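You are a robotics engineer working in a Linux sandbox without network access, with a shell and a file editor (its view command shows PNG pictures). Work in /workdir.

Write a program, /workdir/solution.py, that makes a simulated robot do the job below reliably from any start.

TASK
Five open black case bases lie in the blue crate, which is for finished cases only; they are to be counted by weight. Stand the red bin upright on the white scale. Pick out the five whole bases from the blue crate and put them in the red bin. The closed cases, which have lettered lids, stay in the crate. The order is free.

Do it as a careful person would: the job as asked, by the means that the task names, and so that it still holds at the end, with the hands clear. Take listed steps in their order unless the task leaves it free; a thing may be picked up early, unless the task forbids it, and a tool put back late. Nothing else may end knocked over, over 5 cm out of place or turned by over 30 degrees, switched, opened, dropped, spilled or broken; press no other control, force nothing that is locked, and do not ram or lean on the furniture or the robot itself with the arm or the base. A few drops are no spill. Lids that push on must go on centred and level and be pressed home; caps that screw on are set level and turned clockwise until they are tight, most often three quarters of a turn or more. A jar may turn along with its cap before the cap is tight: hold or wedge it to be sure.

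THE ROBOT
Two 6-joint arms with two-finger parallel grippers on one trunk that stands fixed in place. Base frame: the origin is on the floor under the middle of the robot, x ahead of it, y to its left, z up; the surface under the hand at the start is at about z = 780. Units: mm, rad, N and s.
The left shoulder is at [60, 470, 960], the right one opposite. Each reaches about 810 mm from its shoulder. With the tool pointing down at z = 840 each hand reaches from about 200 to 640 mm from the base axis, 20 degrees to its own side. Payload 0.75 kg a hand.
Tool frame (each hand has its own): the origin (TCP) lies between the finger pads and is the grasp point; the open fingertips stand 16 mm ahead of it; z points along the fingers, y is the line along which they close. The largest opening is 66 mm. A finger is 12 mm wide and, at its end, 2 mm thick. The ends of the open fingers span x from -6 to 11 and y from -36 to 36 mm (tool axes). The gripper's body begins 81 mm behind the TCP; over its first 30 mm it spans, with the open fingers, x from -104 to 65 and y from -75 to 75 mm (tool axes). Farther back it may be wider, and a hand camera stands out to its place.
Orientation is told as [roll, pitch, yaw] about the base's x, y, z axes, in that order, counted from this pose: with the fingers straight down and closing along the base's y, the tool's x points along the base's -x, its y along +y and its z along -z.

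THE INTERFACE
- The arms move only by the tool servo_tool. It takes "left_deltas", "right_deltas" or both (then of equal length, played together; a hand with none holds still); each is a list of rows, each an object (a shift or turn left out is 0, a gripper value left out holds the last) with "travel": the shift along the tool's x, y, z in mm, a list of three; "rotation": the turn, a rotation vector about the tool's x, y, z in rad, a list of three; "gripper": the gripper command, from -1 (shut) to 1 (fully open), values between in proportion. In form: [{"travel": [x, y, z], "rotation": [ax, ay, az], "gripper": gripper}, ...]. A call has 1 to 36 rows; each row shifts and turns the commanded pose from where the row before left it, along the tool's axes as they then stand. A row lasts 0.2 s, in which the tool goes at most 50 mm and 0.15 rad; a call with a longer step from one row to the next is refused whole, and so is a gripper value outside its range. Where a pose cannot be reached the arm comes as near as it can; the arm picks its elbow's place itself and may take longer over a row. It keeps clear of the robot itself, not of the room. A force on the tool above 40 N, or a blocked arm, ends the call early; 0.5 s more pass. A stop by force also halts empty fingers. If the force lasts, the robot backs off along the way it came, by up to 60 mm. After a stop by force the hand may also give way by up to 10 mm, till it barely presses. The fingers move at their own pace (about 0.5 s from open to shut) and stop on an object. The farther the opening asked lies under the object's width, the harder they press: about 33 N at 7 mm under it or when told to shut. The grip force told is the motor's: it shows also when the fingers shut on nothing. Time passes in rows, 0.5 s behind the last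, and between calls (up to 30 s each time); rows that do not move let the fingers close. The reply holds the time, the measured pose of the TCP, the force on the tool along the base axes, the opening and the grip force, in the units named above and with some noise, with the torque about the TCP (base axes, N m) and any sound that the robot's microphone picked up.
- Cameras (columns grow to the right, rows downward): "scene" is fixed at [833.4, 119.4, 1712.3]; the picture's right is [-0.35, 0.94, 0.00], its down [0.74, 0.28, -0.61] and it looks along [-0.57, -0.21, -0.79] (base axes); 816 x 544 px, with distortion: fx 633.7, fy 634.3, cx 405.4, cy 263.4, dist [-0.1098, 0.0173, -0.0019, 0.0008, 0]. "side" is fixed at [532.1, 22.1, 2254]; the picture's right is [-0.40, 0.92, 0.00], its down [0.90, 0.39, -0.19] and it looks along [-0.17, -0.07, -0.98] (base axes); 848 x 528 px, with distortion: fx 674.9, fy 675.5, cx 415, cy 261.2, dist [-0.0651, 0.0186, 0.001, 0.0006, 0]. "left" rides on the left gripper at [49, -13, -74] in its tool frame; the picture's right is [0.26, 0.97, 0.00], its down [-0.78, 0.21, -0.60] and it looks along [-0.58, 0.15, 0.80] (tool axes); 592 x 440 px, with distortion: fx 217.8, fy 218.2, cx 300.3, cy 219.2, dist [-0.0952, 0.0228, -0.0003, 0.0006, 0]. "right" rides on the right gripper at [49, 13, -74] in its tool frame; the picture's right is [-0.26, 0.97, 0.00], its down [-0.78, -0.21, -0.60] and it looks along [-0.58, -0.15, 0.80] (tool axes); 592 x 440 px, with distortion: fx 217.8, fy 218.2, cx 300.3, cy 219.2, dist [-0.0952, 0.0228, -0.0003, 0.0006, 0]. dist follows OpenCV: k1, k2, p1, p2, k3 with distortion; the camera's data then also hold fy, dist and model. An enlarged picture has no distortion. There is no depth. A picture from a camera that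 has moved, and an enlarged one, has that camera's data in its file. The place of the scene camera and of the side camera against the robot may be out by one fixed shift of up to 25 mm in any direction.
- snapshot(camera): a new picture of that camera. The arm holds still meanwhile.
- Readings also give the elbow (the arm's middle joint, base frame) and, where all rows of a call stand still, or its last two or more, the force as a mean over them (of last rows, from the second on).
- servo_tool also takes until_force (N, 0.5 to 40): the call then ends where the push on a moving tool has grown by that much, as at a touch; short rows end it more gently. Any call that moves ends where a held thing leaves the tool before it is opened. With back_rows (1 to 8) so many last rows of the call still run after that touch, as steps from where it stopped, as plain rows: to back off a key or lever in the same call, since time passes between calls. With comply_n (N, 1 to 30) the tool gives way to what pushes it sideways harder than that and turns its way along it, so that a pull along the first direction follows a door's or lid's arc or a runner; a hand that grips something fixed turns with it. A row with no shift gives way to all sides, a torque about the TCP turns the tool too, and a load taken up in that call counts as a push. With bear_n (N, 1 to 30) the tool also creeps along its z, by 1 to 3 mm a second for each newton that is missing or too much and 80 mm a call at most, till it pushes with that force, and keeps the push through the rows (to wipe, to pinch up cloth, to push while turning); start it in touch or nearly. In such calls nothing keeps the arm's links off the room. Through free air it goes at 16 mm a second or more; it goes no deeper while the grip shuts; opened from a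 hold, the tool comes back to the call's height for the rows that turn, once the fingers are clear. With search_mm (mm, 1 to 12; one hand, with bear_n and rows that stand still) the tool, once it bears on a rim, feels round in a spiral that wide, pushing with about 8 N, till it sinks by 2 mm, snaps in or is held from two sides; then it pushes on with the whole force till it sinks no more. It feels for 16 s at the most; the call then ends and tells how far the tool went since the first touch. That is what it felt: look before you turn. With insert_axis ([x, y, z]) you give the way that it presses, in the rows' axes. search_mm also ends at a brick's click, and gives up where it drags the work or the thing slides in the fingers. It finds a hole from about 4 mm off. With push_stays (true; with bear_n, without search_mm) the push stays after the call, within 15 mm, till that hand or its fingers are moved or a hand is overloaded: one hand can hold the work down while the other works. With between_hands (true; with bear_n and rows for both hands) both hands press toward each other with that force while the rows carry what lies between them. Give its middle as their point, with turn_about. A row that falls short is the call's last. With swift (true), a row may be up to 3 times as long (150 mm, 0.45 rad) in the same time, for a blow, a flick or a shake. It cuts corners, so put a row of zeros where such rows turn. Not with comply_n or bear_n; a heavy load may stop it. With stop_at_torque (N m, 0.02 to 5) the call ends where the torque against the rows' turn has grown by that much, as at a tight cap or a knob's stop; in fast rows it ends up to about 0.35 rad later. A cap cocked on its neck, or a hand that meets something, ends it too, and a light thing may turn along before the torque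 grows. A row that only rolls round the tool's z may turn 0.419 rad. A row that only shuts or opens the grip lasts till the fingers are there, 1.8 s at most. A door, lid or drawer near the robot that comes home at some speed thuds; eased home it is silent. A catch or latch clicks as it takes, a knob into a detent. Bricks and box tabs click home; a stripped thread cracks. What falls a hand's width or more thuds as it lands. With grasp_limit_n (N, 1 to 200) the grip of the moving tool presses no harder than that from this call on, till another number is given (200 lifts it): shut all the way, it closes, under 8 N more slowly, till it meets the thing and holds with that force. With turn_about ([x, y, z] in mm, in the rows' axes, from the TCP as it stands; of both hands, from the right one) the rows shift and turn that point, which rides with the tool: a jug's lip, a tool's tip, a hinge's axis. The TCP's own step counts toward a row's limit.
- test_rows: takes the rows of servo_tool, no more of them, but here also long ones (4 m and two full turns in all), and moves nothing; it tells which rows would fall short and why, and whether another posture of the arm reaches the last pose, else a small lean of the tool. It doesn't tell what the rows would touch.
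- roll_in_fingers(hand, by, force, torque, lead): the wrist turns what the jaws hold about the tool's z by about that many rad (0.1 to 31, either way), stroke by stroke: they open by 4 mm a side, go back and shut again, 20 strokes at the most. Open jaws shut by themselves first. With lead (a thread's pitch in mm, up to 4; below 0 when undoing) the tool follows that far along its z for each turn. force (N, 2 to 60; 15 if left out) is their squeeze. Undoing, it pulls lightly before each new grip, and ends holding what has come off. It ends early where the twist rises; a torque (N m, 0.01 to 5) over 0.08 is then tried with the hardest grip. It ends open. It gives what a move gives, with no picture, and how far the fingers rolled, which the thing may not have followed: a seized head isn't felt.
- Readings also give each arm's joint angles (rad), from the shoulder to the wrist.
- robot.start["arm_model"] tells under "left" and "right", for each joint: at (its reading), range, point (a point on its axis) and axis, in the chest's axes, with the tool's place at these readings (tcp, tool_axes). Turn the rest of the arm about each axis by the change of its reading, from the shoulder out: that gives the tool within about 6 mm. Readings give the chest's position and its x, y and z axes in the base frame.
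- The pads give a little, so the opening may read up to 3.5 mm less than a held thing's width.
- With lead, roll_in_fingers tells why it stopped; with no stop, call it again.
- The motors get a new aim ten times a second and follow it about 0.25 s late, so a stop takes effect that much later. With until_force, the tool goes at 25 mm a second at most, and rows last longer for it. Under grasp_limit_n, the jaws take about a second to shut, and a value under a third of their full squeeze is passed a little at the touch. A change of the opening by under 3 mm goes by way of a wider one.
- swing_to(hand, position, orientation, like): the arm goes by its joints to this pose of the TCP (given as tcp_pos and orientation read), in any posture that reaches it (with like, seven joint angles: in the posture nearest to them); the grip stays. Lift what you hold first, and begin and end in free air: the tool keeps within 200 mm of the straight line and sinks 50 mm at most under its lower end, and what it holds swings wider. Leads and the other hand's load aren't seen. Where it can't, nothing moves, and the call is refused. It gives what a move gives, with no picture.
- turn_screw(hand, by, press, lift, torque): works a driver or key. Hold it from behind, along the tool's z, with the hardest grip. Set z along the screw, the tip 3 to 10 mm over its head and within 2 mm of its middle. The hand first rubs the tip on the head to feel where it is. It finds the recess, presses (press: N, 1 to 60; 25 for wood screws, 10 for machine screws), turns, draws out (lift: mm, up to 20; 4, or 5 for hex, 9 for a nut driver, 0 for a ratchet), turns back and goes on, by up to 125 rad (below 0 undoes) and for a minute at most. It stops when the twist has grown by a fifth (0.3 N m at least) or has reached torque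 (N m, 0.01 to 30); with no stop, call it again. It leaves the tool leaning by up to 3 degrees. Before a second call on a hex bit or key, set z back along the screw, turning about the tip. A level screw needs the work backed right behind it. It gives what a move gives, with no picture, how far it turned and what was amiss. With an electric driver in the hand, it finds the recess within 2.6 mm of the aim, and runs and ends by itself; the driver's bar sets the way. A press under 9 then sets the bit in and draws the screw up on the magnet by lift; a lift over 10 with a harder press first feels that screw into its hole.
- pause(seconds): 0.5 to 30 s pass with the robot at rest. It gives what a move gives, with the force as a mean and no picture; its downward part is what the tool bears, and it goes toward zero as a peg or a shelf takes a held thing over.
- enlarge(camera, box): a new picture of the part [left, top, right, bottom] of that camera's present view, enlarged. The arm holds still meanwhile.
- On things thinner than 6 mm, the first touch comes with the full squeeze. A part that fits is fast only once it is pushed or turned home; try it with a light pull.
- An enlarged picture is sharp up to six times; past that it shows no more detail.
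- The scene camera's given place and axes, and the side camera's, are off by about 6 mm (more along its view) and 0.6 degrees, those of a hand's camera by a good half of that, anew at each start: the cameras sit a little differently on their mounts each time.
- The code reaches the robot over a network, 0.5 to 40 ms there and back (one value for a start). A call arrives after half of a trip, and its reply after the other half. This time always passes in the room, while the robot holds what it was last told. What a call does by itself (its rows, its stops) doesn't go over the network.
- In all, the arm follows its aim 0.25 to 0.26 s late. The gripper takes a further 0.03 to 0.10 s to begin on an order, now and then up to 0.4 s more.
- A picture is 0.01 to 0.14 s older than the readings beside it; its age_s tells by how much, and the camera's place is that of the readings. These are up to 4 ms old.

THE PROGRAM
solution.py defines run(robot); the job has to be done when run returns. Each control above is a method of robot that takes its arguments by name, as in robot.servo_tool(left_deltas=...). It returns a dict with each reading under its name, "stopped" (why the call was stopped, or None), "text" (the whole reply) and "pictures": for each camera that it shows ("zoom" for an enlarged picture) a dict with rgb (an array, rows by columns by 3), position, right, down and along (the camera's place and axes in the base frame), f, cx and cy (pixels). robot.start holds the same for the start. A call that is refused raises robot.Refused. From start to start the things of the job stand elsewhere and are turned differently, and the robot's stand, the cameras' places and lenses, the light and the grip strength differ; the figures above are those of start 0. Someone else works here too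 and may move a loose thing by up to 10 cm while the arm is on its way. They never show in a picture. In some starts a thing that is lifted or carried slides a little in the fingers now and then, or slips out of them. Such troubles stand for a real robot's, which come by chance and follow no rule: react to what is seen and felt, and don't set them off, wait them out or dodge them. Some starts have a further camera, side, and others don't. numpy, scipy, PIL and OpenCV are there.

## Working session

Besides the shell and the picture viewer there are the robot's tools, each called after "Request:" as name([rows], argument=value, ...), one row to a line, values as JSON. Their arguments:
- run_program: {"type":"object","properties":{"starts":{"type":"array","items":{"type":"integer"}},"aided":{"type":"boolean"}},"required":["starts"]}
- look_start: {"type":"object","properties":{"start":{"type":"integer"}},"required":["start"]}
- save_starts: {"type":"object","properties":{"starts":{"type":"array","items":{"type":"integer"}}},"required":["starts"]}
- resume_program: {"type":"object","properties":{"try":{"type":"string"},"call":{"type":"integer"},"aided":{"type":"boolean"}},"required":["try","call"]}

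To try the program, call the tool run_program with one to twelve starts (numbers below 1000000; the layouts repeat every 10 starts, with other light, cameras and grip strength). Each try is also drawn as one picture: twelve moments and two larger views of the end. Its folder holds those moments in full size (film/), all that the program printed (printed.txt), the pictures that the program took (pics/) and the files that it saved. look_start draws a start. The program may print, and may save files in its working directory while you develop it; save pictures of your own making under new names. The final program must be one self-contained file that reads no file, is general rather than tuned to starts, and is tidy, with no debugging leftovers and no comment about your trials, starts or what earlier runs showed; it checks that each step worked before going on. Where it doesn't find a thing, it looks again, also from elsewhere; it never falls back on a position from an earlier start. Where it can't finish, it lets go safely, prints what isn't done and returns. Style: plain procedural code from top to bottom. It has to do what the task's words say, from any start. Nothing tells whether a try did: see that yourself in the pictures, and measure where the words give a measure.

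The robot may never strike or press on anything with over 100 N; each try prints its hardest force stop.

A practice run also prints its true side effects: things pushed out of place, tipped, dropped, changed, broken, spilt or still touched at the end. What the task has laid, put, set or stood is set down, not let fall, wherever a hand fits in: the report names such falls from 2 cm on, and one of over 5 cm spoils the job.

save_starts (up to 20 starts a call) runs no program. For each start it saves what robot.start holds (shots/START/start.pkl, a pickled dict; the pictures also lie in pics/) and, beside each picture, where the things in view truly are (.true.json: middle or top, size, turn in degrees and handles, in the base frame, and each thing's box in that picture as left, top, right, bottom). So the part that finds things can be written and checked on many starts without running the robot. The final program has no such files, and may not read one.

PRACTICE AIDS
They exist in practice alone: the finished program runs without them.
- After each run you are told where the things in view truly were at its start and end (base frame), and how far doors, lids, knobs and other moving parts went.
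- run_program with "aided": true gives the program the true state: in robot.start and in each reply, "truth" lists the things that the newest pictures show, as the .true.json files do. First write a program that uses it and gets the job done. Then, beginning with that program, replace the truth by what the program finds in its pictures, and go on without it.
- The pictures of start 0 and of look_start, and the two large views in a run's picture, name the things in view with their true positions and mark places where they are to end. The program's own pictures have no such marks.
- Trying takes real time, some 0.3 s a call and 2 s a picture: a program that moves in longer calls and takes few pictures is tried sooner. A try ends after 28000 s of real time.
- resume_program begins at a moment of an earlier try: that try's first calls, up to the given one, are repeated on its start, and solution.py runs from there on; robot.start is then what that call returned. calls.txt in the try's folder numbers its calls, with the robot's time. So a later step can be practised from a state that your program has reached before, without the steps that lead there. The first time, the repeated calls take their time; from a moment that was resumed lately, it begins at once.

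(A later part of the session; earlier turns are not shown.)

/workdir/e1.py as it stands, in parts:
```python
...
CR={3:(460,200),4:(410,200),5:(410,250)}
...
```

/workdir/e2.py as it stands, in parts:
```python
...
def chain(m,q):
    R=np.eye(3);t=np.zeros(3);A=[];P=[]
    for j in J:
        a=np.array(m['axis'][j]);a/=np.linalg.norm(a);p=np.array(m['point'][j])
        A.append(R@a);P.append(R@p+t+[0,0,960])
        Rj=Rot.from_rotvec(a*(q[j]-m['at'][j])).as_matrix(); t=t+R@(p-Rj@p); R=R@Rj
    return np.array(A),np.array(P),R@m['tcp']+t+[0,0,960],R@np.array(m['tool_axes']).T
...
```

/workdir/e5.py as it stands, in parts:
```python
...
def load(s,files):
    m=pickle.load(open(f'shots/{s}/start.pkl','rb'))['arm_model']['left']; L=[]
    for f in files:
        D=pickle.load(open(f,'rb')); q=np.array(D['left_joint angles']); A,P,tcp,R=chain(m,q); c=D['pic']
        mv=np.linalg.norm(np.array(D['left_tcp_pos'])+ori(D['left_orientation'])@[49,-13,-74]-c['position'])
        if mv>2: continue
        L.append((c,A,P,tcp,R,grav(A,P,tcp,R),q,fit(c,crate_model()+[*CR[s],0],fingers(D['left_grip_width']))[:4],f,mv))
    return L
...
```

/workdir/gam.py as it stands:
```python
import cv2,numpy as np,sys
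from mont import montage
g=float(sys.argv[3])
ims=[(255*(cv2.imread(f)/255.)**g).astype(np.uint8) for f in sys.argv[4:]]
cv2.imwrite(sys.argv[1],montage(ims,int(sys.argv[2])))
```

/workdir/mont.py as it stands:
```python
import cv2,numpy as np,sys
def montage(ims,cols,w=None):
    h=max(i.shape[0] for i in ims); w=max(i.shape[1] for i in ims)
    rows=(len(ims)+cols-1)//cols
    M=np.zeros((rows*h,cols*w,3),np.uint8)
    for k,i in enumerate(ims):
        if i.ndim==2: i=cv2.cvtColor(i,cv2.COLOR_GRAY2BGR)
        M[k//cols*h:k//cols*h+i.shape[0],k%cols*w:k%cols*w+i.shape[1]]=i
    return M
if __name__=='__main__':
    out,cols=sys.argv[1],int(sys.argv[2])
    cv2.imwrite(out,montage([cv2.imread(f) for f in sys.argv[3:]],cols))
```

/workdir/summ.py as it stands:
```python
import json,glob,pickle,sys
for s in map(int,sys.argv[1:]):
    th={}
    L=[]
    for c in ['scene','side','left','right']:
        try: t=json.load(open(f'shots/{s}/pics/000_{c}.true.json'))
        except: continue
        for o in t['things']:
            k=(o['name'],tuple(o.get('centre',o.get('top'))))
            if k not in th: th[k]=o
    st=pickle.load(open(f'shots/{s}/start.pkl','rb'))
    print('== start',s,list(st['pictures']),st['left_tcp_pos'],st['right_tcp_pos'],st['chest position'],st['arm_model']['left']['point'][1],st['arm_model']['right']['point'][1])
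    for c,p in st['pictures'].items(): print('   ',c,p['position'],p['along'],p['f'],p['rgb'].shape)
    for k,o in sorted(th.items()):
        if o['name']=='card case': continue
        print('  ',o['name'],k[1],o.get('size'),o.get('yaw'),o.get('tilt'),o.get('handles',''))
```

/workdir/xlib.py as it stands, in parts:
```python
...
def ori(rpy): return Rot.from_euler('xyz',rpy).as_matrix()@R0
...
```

View /workdir/start0/pics/000_scene.png

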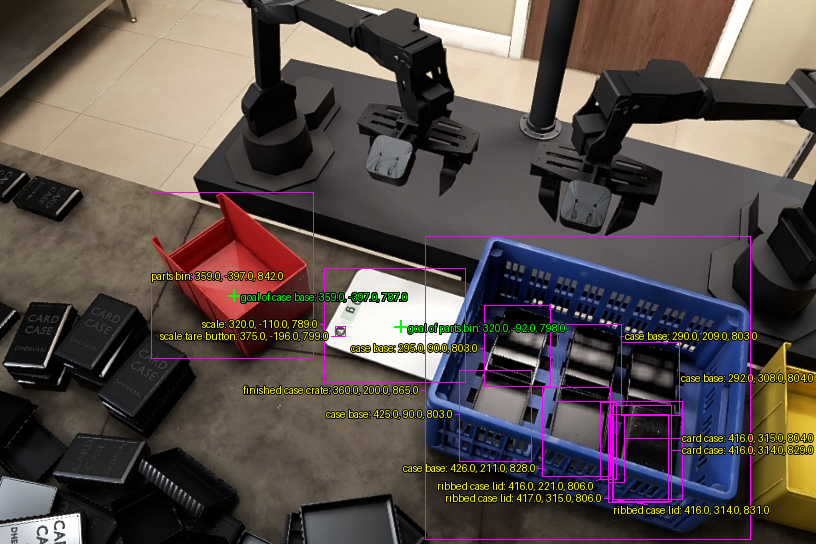

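```bash
cd /workdir && cat e2.py | head -30; cat runs/009_start0/solution.py | tail -40; python3 gam.py v/a.png 3 0.7 runs/009_start0/SL{0,1,2,3}.png runs/009_start0/SL0z{0,1}.png; python3 summ.py 3
```

```text
from e1 import *
import sys
E1=pickle.load(open('e1.pkl','rb'))
J=[0,1,3,4,5,6]
def chain(m,q):
    R=np.eye(3);t=np.zeros(3);A=[];P=[]
    for j in J:
        a=np.array(m['axis'][j]);a/=np.linalg.norm(a);p=np.array(m['point'][j])
        A.append(R@a);P.append(R@p+t+[0,0,960])
        Rj=Rot.from_rotvec(a*(q[j]-m['at'][j])).as_matrix(); t=t+R@(p-Rj@p); R=R@Rj
    return np.array(A),np.array(P),R@m['tcp']+t+[0,0,960],R@np.array(m['tool_axes']).T
def grav(A,P,tcp,R):
    ms=[(0.79,P[1]*.3+P[2]*.7),(0.32,P[2]*.5+P[3]*.5),(0.41,P[3]*.4+P[4]*.6),(0.12,(P[4]+P[5])/2),(0.6,tcp+R@[-24,0,-95])]
    return np.array([sum(np.cross((c-P[j])/1000,[0,0,-9.81*m])@A[j] for i,(m,c) in enumerate(ms) if i+1>=j) for j in range(6)])
for s in CR:
    m=pickle.load(open(f'shots/{s}/start.pkl','rb'))['arm_model']['left']
    L=[];qp=np.array(m['at'])
    for k in range(32):
        D=pickle.load(open(f'runs/005_start{s}/L{k:02d}.pkl','rb')); q=np.array(D['left_joint angles']); A,P,tcp,R=chain(m,q)
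        Rr=ori(D['left_orientation'])
        L.append((D['pic'],A,P,tcp,Rr,grav(A,P,tcp,R),np.sign(q-qp)[J],E1[s,k],np.r_[tcp-D['left_tcp_pos'],np.degrees(Rot.from_matrix(R@Rr.T).as_rotvec())])); qp=q
    print('fk err',np.abs([l[-1] for l in L]).max(0),'tau sd',np.std([l[5] for l in L],0),np.mean([l[5] for l in L],0))
    def cam(x,l,mode):
        c,A,P,tcp,R,tau,sg,_,_=l
        dq=x[:6]+(x[6:12]*tau if mode>0 else 0)+(x[18:24]*sg if mode==2 else 0)+(x[18:24]*np.tanh(tau/.05) if mode==3 else 0)
        w=dq@A; v=(dq[:,None]*np.cross(A,c['position']-P)).sum(0)
        return moved(c,np.r_[v+R@x[12:15]*1000,w+R@x[15:18]])
    for mode in (0,1,2,3):
        def f(x):
            return np.concatenate([((proj(cam(x,l,mode),l[7][1])-l[7][2])*l[7][3]).sum(1) for l in L]+[x[:12]/0.03,x[12:15]/.002,x[15:18]/0.004,x[18:]/0.01])
        servo(h,rows_to(p0,Ra,p,R,step,grip=grip),**kw)
        p0,Ra=pose(h)
        if S.get("v"): print(h,"go",p,'err',p0-p,np.degrees(Rot.from_matrix(Ra@R.T).as_rotvec()),'F',S['r'][h+'_contact_force'],'w',S['r'][h+'_grip_width'],'q',S['r'][h+'_joint angles'])
def save(n,r,cam):
    p=r['pictures'][cam]; cv2.imwrite(n+'.png',p['rgb'][...,::-1]); d=dict(S['r']); d.pop('arm_model',0); d['pictures']={}; d['pic']=p; d['truth']=r.get('truth'); pickle.dump(d,open(n+'.pkl','wb')); return p
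def snap(n,cam): return save(n,S['robot'].snapshot(camera=cam),cam)
def zoom(n,cam,box): return save(n,S['robot'].enlarge(camera=cam,box=[int(b) for b in box]),'zoom')
def proj(c,P):
    P=np.asarray(P,float)-c['position']
    x=P@c['right']/(P@c['along']); y=P@c['down']/(P@c['along'])
    if 'dist' in c:
        k1,k2,p1,p2,k3=c['dist']; r2=x*x+y*y; g=1+k1*r2+k2*r2*r2+k3*r2**3
        x,y=x*g+2*p1*x*y+p2*(r2+2*x*x),y*g+p1*(r2+2*y*y)+2*p2*x*y
    return np.stack([c['cx']+c['f']*x,c['cy']+c.get('fy',c['f'])*y],-1)
def zoom_at(n,cam,c,P,half):
    u=proj(c,P); H,W=c['rgb'].shape[:2]
    return zoom(n,cam,[max(0,u[0]-half),max(0,u[1]-half*H/W),min(W,u[0]+half),min(H,u[1]+half*H/W)])
def init(robot):
    S['robot']=robot; S['r']=robot.start
def run(robot):
    init(robot)
    T={t['name']:t for t in robot.start['truth']}
    cr=np.array(T['finished case crate']['centre']); pan=np.array(T['scale pan']['top']); b=np.array(T['parts bin']['centre'])
    def at(h,p,R,g=1):
        go(h,p,R,grip=g); S['r']=robot.pause(seconds=0.8)
    go('left',[300,330,1120],ori([0,0,0]))
    for k,(p,e) in enumerate((([pan[0]-20,pan[1]-100,1100],[0,.1,0]),([b[0]-40,b[1]+30,1080],[0,.1,0]),([pan[0],pan[1]-180,1100],[0,0,1.57]))):
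        at('right',p,ori(e)); snap(f'SR{k}','right')
    for k,g in enumerate((1,0,-1)):
        at('right',[pan[0]-40,pan[1]+10,880],ori([0,0,0]),g); snap(f'FR{k}','right'); zoom(f'FRz{k}','right',[190,120,410,280])
    go('right',[pan[0]-40,pan[1]-100,1050],ori([0,0,0]))
    go('right',[250,-380,1120],ori([0,0,0]))
    for k,g in enumerate((1,0,-1)):
        at('left',[min(pan[0]-20,365),pan[1]+105,1010],ori([0,0,-1.57]),g); snap(f'FL{k}','left'); zoom(f'FLz{k}','left',[190,120,410,280])
    for k,(d,e) in enumerate((([0,-40,1090],[0,.17,0]),([-20,90,1090],[0,.17,0]),([-30,0,1090],[0,0,-1.57]),([-30,0,1090],[0,-.17,-3.1]))):
        if k==3: go('left',[cr[0]+d[0],cr[1]+d[1],d[2]],ori([0,0,-2.3]))
        at('left',[cr[0]+d[0],cr[1]+d[1],d[2]],ori(e)); c=snap(f'SL{k}','left')
        for j,(x,y) in enumerate(((-65,-90),(65,-90),(-65,90),(65,90))):
            u=proj(c,[[cr[0]+x+a,cr[1]+y+bb,815] for a in(-85,85) for bb in(-100,100)]); lo=np.maximum(u.min(0),0); hi=np.minimum(u.max(0),[592,440])
            if (hi-lo).min()>20: zoom(f'SL{k}z{j}','left',[*lo,*hi])
== start 3 ['scene', 'right', 'left', 'side'] [260.2, 128.3, 1111.1] [261.9, -125.0, 1091.3] [-0.1, -0.0, 960.0] [60.0, 470.0, 0.0] [60.0, -470.0, 0.0]
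    scene [ 843.2  483.9 1512.6] [-0.5893 -0.5355 -0.6049] 545.7 (544, 816, 3)
    right [ 213.9 -110.8 1164.5] [ 0.5746 -0.1607 -0.8025] 217.8 (440, 592, 3)
    left [ 211.7  114.8 1185.9] [ 0.5723  0.1589 -0.8046] 217.8 (440, 592, 3)
    side [ 469.   -30.7 2251.7] [-0.1072 -0.0537 -0.9928] 674.9 (528, 848, 3)
   case base (390.0, 209.0, 803.0) [125.0, 80.0, 22.0] 0.0 0 
   case base (392.0, 308.0, 804.0) [125.0, 80.0, 22.0] 3.0 1 
   case base (395.0, 90.0, 803.0) [125.0, 80.0, 22.0] 0.0 0 
   case base (525.0, 90.0, 803.0) [125.0, 80.0, 22.0] 0.0 0 
   case base (526.0, 211.0, 828.0) [125.0, 80.0, 22.0] 3.0 0 
   finished case crate (460.0, 200.0, 865.0) [400.0, 300.0, 170.0] -90.0 0 [[460.0, 395.0, 935.0], [460.0, 5.0, 935.0]]
   parts bin (372.0, -381.0, 842.0) [150.0, 235.0, 125.0] -1.0 0 [[371.0, -496.0, 845.0]]
   ribbed case lid (516.0, 221.0, 806.0) [125.0, 80.0, 22.0] 2.0 0 
   ribbed case lid (516.0, 314.0, 831.0) [125.0, 80.0, 22.0] 1.0 0 
   ribbed case lid (517.0, 315.0, 806.0) [125.0, 80.0, 22.0] -1.0 0 
   scale (420.0, -110.0, 789.0) [170.0, 220.0, 18.0] 0.0 0 
   scale pan (420.0, -92.0, 798.0) [146.0, 140.0] 0.0 None 
   scale tare button (475.0, -196.0, 799.0) None None None [[475.0, -196.0, 801.0]]
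```

View /workdir/v/a.png

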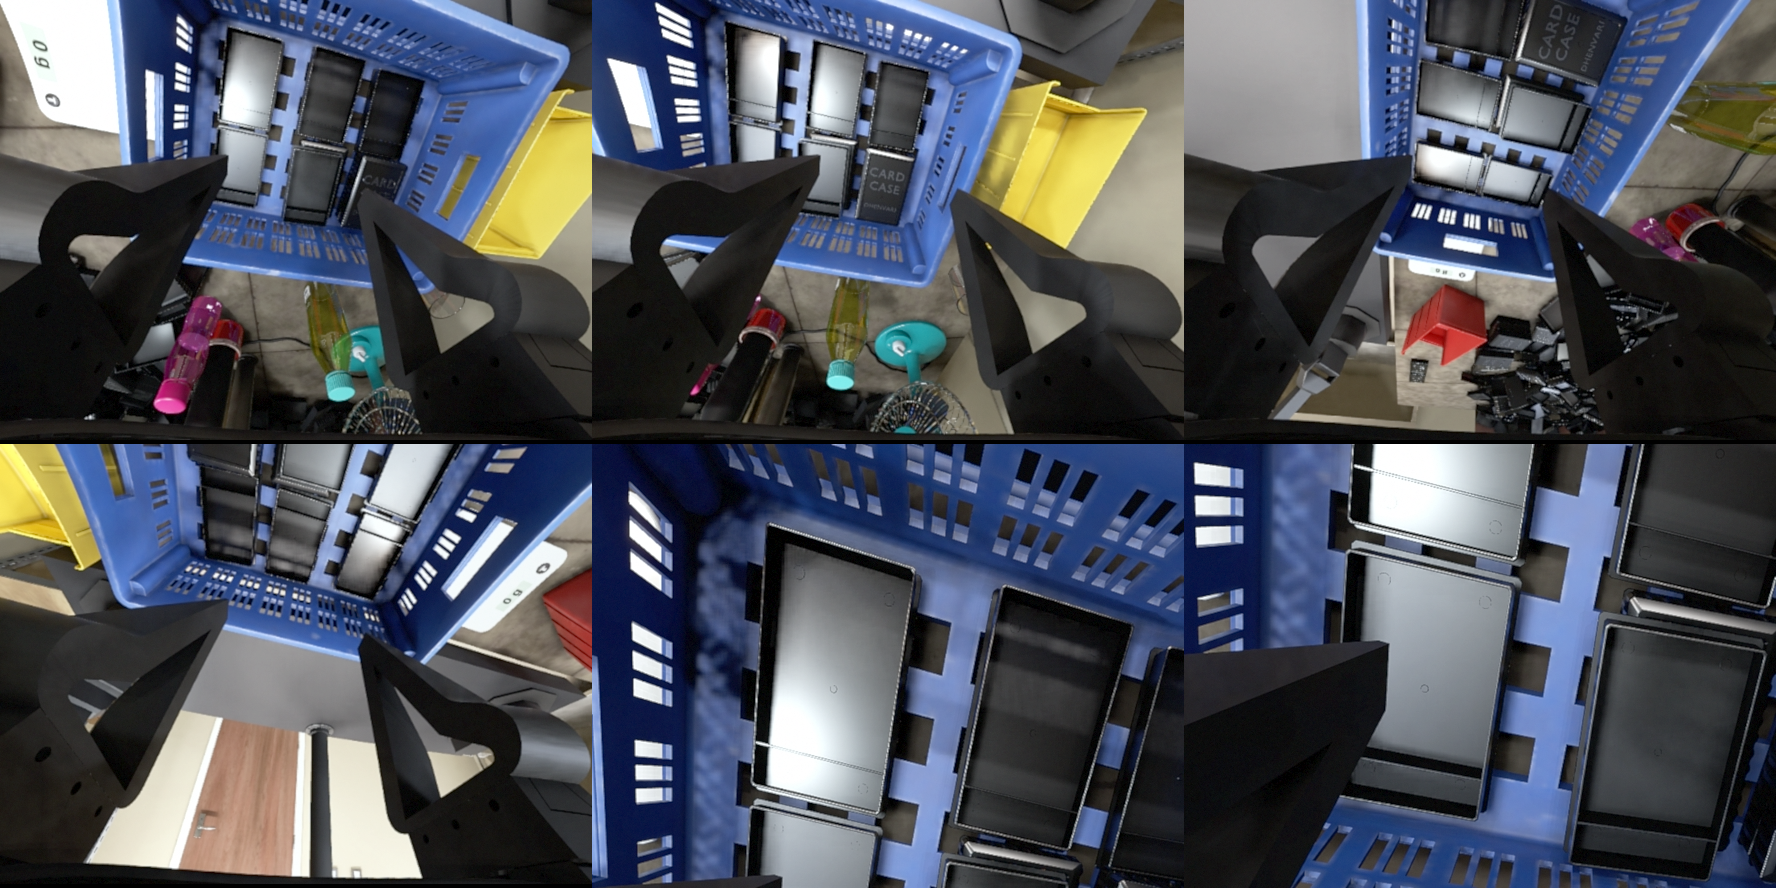

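```bash
cd /workdir && python3 gam.py v/a.png 3 0.6 runs/009_start0/FLz{0,1,2}.png runs/009_start7/FRz{0,1,2}.png; python3 - <<'E'
import pickle,numpy as np
from xlib import *
for s in (0,2,4,7,13,19):
  for h,H in (('left','L'),('right','R')):
    D=pickle.load(open(f'runs/009_start{s}/F{H}z0.pkl','rb')); c=D['pic']; R=ori(D[h+'_orientation']); p=np.array(D[h+'_tcp_pos'])
    print(s,h,R.T@(c['position']-p),(R.T@c['along']).round(4),c['f'],c['cx'],c['cy'],c['rgb'].shape,[pickle.load(open(f'runs/009_start{s}/F{H}z{k}.pkl','rb'))[h+'_grip_width'] for k in range(3)])
print(c.keys()); print(D['text'] if 'text' in D else '')
E
```

```text
0 left [ 48.59 -13.   -74.67] [-0.58  0.15  0.8 ] 561.4 297.2 274.3 (444, 592, 3) [66.0, 33.2, 0.0]
0 right [ 48.9   12.33 -73.33] [-0.58 -0.15  0.8 ] 561.4 297.2 274.3 (444, 592, 3) [65.9, 33.1, 0.1]
2 left [ 47.84 -13.   -75.02] [-0.58  0.15  0.8 ] 561.4 297.2 274.3 (444, 592, 3) [66.2, 32.6, 0.0]
2 right [ 49.45  12.97 -72.93] [-0.58 -0.15  0.8 ] 561.4 297.2 274.3 (444, 592, 3) [66.2, 33.0, 0.4]
4 left [ 48.31 -12.87 -74.78] [-0.58  0.15  0.8 ] 561.4 297.2 274.3 (444, 592, 3) [66.0, 33.1, 0.0]
4 right [ 48.14  13.65 -73.07] [-0.58 -0.15  0.8 ] 561.4 297.2 274.3 (444, 592, 3) [65.9, 33.1, 0.2]
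7 left [ 48.43 -13.07 -74.79] [-0.58  0.15  0.8 ] 561.4 297.2 274.3 (444, 592, 3) [66.1, 33.1, 0.0]
7 right [ 48.44  13.63 -73.05] [-0.58 -0.15  0.8 ] 561.4 297.2 274.3 (444, 592, 3) [65.8, 33.1, 0.1]
13 left [ 48.36 -12.82 -74.71] [-0.58  0.15  0.8 ] 561.4 297.2 274.3 (444, 592, 3) [66.1, 33.0, 0.2]
13 right [ 49.18  13.68 -73.17] [-0.58 -0.15  0.8 ] 561.4 297.2 274.3 (444, 592, 3) [66.1, 33.2, 0.0]
19 left [ 48.72 -13.06 -75.1 ] [-0.58  0.15  0.8 ] 561.4 297.2 274.3 (444, 592, 3) [66.1, 33.2, 0.3]
19 right [ 47.63  13.06 -73.09] [-0.58 -0.15  0.8 ] 561.4 297.2 274.3 (444, 592, 3) [66.0, 33.1, 0.1]
dict_keys(['position', 'right', 'down', 'along', 'f', 'cx', 'cy', 'age_s', 'rgb'])
clock: 16.4
left_tcp_pos: [301.4, 329.6, 1118.4]
left_orientation: [-0.004, 0.007, 0.005]
left_contact_force: [5.5, -3.6, 1.3]
left_mean force: [5.29, -3.64, 1.86]
left_torque: [-0.01, -0.07, 0.04]
left_grip_width: 66.1
left_grasp_force: 0.2
left_joint angles: [0.522, -0.246, 0.0, 1.641, 0.007, 1.752, 0.529]
left_elbow: [44.6, 480.3, 1266.9]
right_tcp_pos: [331.0, -33.1, 879.0]
right_orientation: [-0.014, 0.002, 0.008]
right_contact_force: [-10.6, -17.4, -0.2]
right_mean force: [-10.59, -17.95, 0.62]
right_torque: [-0.27, 0.31, -0.02]
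right_grip_width: 66.0
right_grasp_force: 0.1
right_joint angles: [1.018, 0.648, 0.0, 1.208, -0.005, 1.299, 1.011]
right_elbow: [178.1, -277.9, 1163.2]
chest position: [-0.1, 0.0, 959.8]
chest axes: [[1.0, 0.0, 0.0], [0.0, 1.0, 0.0], [0.0, 0.0, 1.0]]
```

View /workdir/v/a.png

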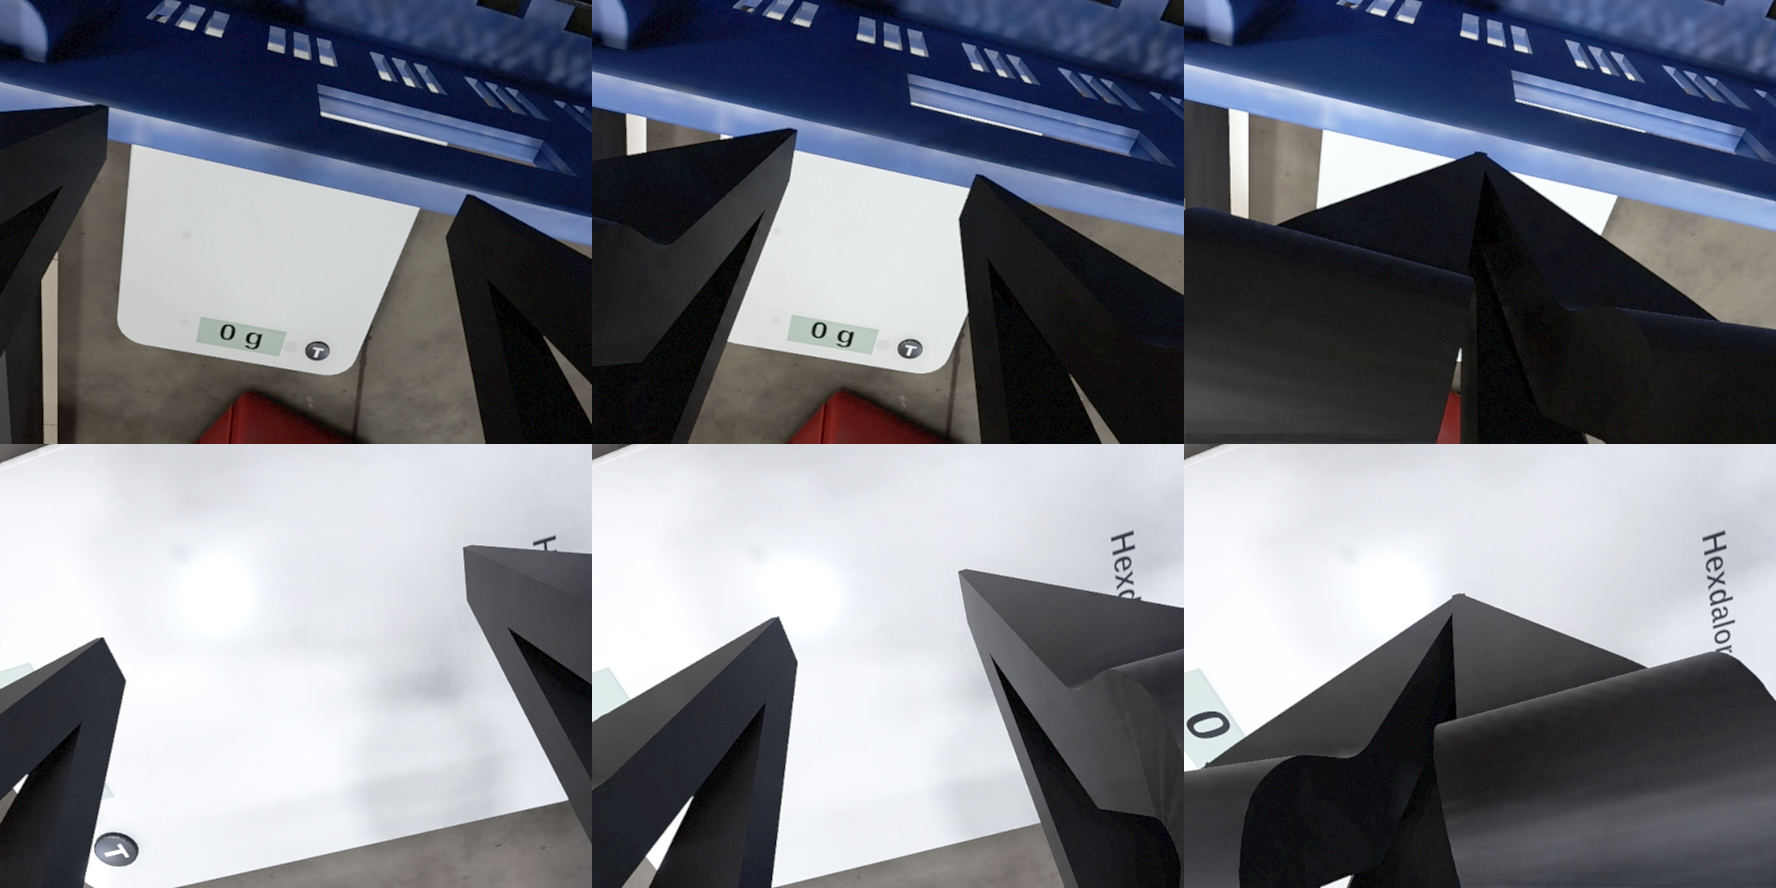

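```bash
cd /workdir && python3 gam.py v/a.png 3 0.7 runs/009_start{2,4,7,13,19}/SL1z2.png runs/009_start13/SL1z3.png runs/009_start{2,13,19}/SR0.png
```

```text
(no output)
```

View /workdir/v/a.png

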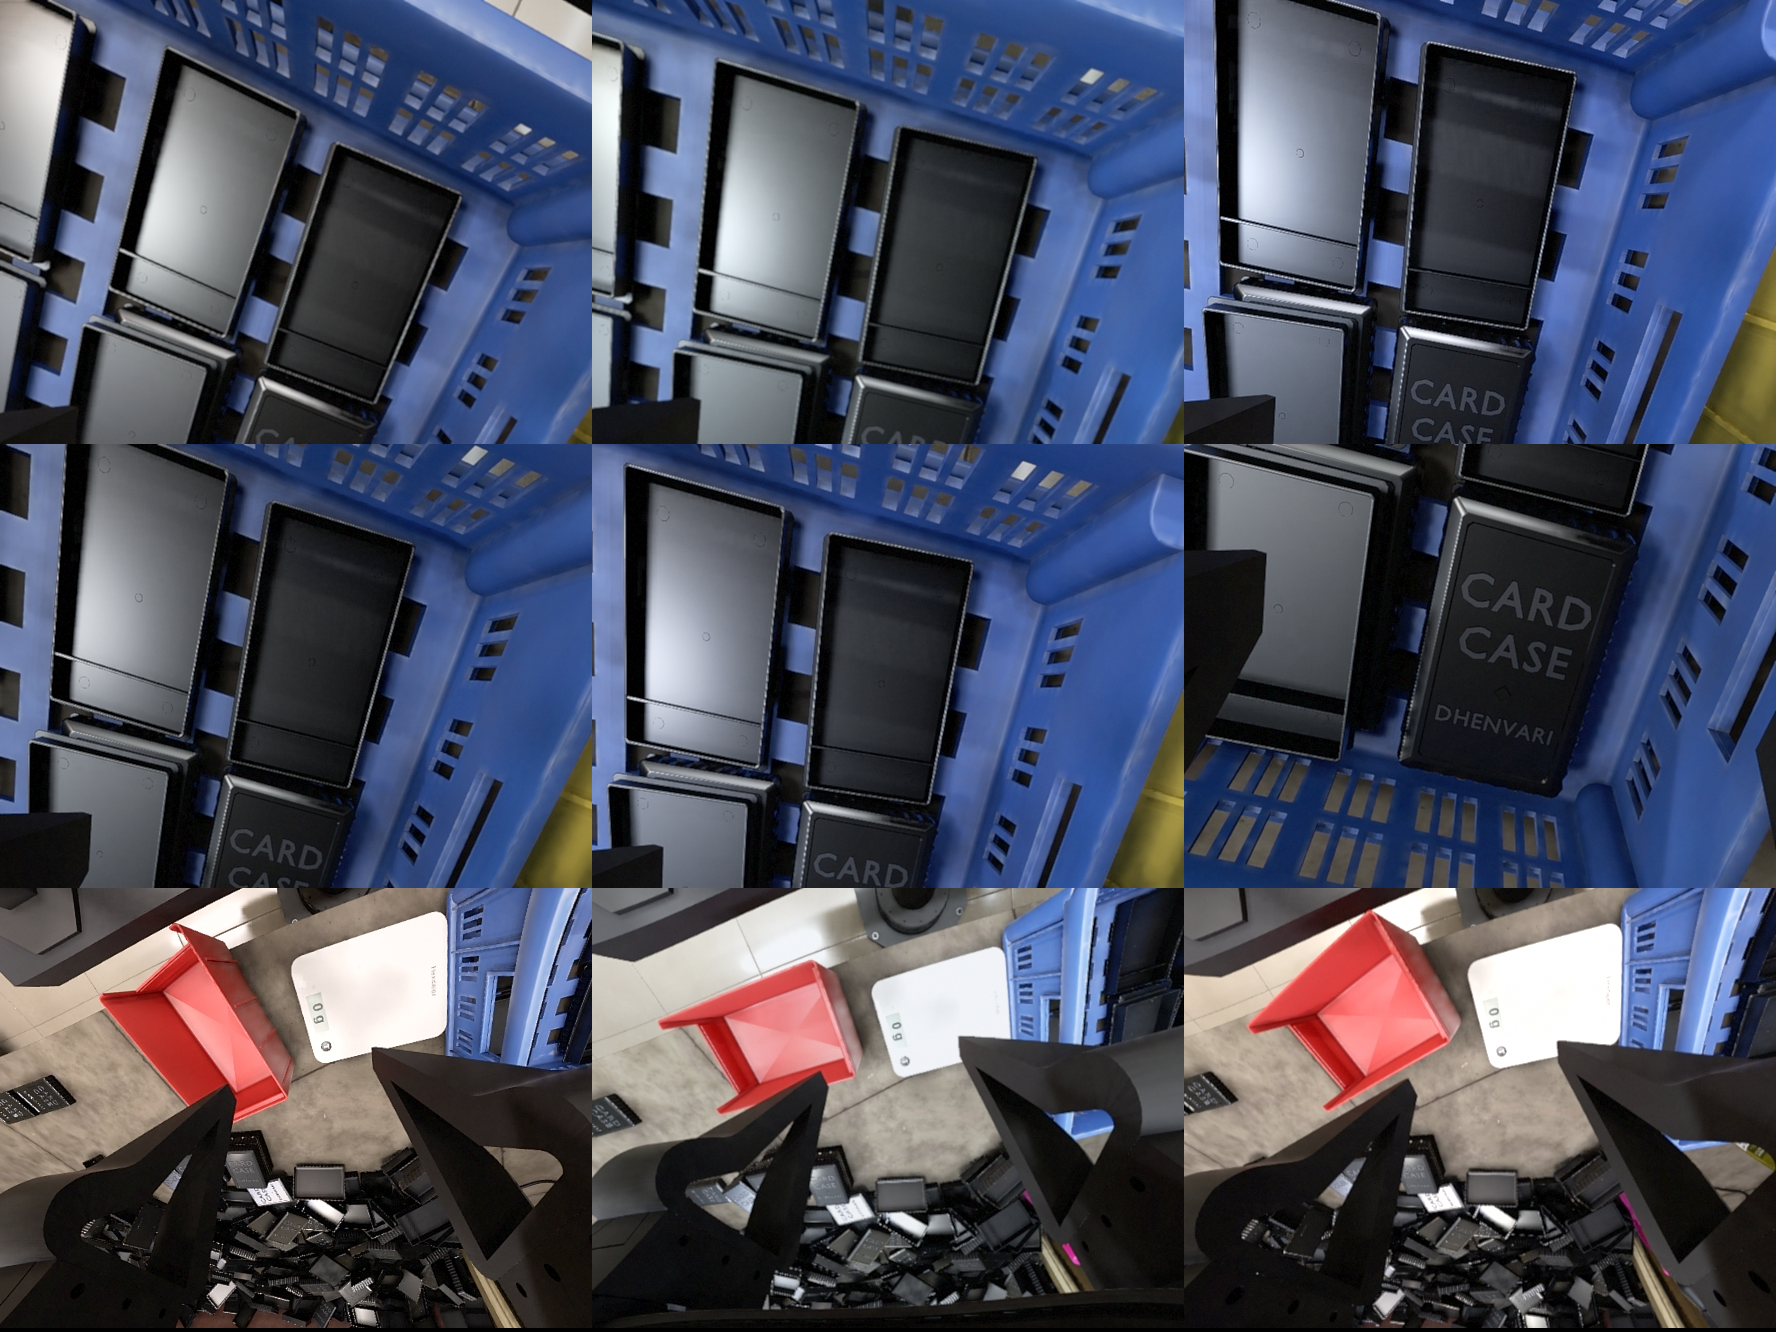

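```bash
cd /workdir && python3 - <<'E'
import pickle,numpy as np,glob
from xlib import *
exec(open('e2.py').read().split('for s in CR:')[0].replace("from e1 import *",""))
for s in (2,19):
  st=pickle.load(open(f'shots/{s}/start.pkl','rb'))
  for n in ['SL0','SL1','SL2','SL3','FL0','FL1','SR0','SR1','SR2','FR0']:
    h='left' if n[1]=='L' else 'right'
    D=pickle.load(open(f'runs/009_start{s}/{n}.pkl','rb')); c=D['pic']; R=ori(D[h+'_orientation']); p=np.array(D[h+'_tcp_pos'])
    A,P,tcp,Rk=chain(st['arm_model'][h],np.array(D[h+'_joint angles']))
    print(s,n,R.T@(c['position']-p),Rk.T@(c['position']-tcp),np.degrees(Rot.from_matrix(R.T@np.c_[c['right'],c['down'],c['along']]).as_rotvec()))
print(st['arm_model']['left']); print(st['arm_model']['right']['axis'])
E
cat fitbin.py | head -30
```

```text
2 SL0 [ 48.45 -13.1  -74.96] [ 48.65 -12.99 -74.97] [-31.14 -23.9   72.41]
2 SL1 [ 48.5  -13.04 -74.78] [ 48.3  -12.81 -74.76] [-31.18 -23.94  72.37]
2 SL2 [ 48.33 -12.52 -74.97] [ 48.61 -12.22 -74.85] [-31.1  -23.92  72.41]
2 SL3 [ 48.78 -12.55 -74.95] [ 48.64 -12.47 -75.  ] [-31.24 -23.96  72.36]
2 FL0 [ 47.94 -13.   -75.02] [ 48.22 -12.88 -75.09] [-31.1  -23.93  72.42]
2 FL1 [ 48.33 -12.64 -74.69] [ 48.29 -12.86 -75.04] [-31.13 -23.97  72.46]
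2 SR0 [ 49.41  12.63 -73.24] [ 49.11  12.36 -73.63] [-25.73 -33.3  100.76]
2 SR1 [ 49.53  12.67 -72.96] [ 49.21  12.56 -72.42] [-25.7  -33.34 100.75]
2 SR2 [ 49.01  13.74 -72.99] [ 48.9   13.76 -73.38] [-25.8  -33.39 100.75]
2 FR0 [ 49.45  12.97 -72.83] [ 49.19  13.   -73.23] [-25.72 -33.37 100.72]
19 SL0 [ 49.16 -13.02 -74.44] [ 49.3  -12.94 -74.54] [-31.32 -23.96  72.43]
19 SL1 [ 48.83 -12.9  -74.79] [ 49.03 -12.4  -75.01] [-31.3  -24.01  72.42]
19 SL2 [ 48.86 -13.33 -74.52] [ 48.76 -13.   -74.6 ] [-31.17 -23.86  72.59]
19 SL3 [ 48.17 -12.86 -74.76] [ 47.98 -12.65 -75.33] [-31.04 -24.03  72.44]
19 FL0 [ 48.72 -13.06 -75.1 ] [ 48.59 -13.29 -75.08] [-31.14 -23.84  72.5 ]
19 FL1 [ 48.65 -13.31 -74.65] [ 48.82 -13.19 -75.27] [-31.05 -23.91  72.51]
19 SR0 [ 47.72  13.29 -73.52] [ 47.72  12.94 -73.36] [-25.77 -33.35 100.84]
19 SR1 [ 47.48  12.87 -73.19] [ 47.51  12.89 -73.23] [-25.79 -33.33 100.88]
19 SR2 [ 48.33  11.85 -73.14] [ 48.26  12.28 -73.63] [-25.68 -33.45 100.89]
19 FR0 [ 47.63  13.06 -73.09] [ 47.35  13.17 -73.01] [-25.85 -33.35 100.88]
{'at': [0.68469, 0.04102, 0.0, 1.41511, -0.00017, 1.69646, 0.68295], 'range': [[-3.05433, 3.05433], [-1.81514, 1.22173], [0.0, 0.0], [0.03491, 3.10669], [-3.05433, 3.05433], [-1.8326, 2.19911], [-3.05433, 3.05433]], 'point': [[60.0, 470.0, -48.0], [60.0, 470.0, 0.0], [60.0, 470.0, 0.0], [115.6, 424.6, 297.3], [269.5, 298.9, 320.2], [346.5, 236.1, 331.6], [345.6, 236.8, 226.8]], 'axis': [[0.0, 0.0, -1.0], [0.6325, 0.7746, 0.0], [0.0, 0.0, 0.0], [0.6325, 0.7746, 0.0], [-0.7695, 0.6283, -0.1143], [0.6325, 0.7746, 0.0002], [0.0084, -0.0072, 0.9999]], 'slides': [False, False, False, False, False, False, False], 'tcp': [344.9, 237.5, 131.8], 'tool_axes': [[-1.0, 0.001, 0.0077], [0.0011, 1.0, 0.0072], [-0.0077, 0.0072, -0.9999]]}
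[[0.0, 0.0, 1.0], [-0.8759, 0.4824, 0.0], [0.0, 0.0, 0.0], [-0.8759, 0.4824, 0.0], [0.4648, 0.844, 0.2677], [-0.8762, 0.482, 0.0016], [-0.0066, -0.0085, -0.9999]]
from xlib import *
from scipy.optimize import least_squares
# local: X across, Y length (front -), z
obs={ (1,'scene',0,0,(334,-365,92.3)):[('T',-1,1,432,29),('T',1,1,639,128),('T',-1,-1,77,273),('F',-1,1,472,208),('B',1,1,658,314),('W',-1,-1,131,363)],
(1,'side',848,0,(334,-365,92.3)):[('T',-1,1,1014,75),('T',1,-1,1445,478),('F',-1,1,1130,127),('C',0,0,1290,302),('B',1,-1,1493,472)],
(13,'scene',0,542,(372,-381,-1)):[('T',-1,-1,139,727),('T',-1,1,598,582),('T',1,1,682,810),('T',1,-1,176,985),('F',-1,-1,228,858),('F',-1,1,617,727),('B',1,1,696,931),('W',-1,-1,183,804)],
(13,'side',848,542,(372,-381,-1)):[('T',-1,-1,1093,574),('T',-1,1,1549,754),('T',1,1,1416,1056),('T',1,-1,946,866),('F',-1,-1,1183,676),('F',1,-1,1072,905),('C',0,0,1318,856),('W',-1,-1,1129,640),('W',1,-1,1012,866),('B',-1,1,1580,822)],
(6,'scene',0,1084,(390,-344,-85.3)):[('T',1,-1,386,1098),('T',-1,-1,620,1180),('T',-1,1,328,1497),('T',1,1,68,1386),('F',1,-1,432,1275),('W',1,-1,424,1186),('B',-1,-1,638,1358),('B',1,1,157,1552)],
(6,'side',848,1084,(390,-344,-85.3)):[('T',1,-1,1026,1188),('T',-1,1,1499,1554),('F',1,-1,1131,1219),('C',0,0,1314,1374),('W',1,-1,1090,1195)]}
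def model(g,k,sx,sy):
    a,b,c,d,fz,e,f,wx,wy,wz=g
    return {'T':(sx*a,sy*b,125),'F':(sx*c,sy*d,fz),'C':(0,0,fz),'B':(sx*e,sy*f,0),'W':(sx*wx,sy*wy,wz)}[k]
def res(x,pr=False):
    out=[]
    for i,((s,cam,ox,oy,(bx,by,yaw)),L) in enumerate(obs.items()):
        c=dict(pickle.load(open(f'runs/004_start{s}/bin_{cam}.pkl','rb'))['pic']); d=x[10+6*i:16+6*i]
        Rr=Rot.from_rotvec(d[3:]).as_matrix(); c['position']=c['position']+d[:3]
        for k in('right','down','along'): c[k]=Rr@c[k]
        Rb=Rot.from_euler('z',yaw,degrees=True).as_matrix()
        for k,sx,sy,u,v in L:
            e=proj(c,Rb@model(x[:10],k,sx,sy)+[bx,by,780])-[u-ox,v-oy]; out+=list(e/2)
            if pr and abs(e).max()>4: print(s,cam,k,sx,sy,e)
        out+=list(d[:3]/12)+list(d[3:]/0.01)
    return np.array(out)
r=least_squares(res,np.r_[75,117,66,105,3,70,110,68,112,60,np.zeros(36)],loss='soft_l1');res(r.x,1);print(r.x[:10]);print(r.x[10:].reshape(6,6)*[1,1,1,57,57,57])
```

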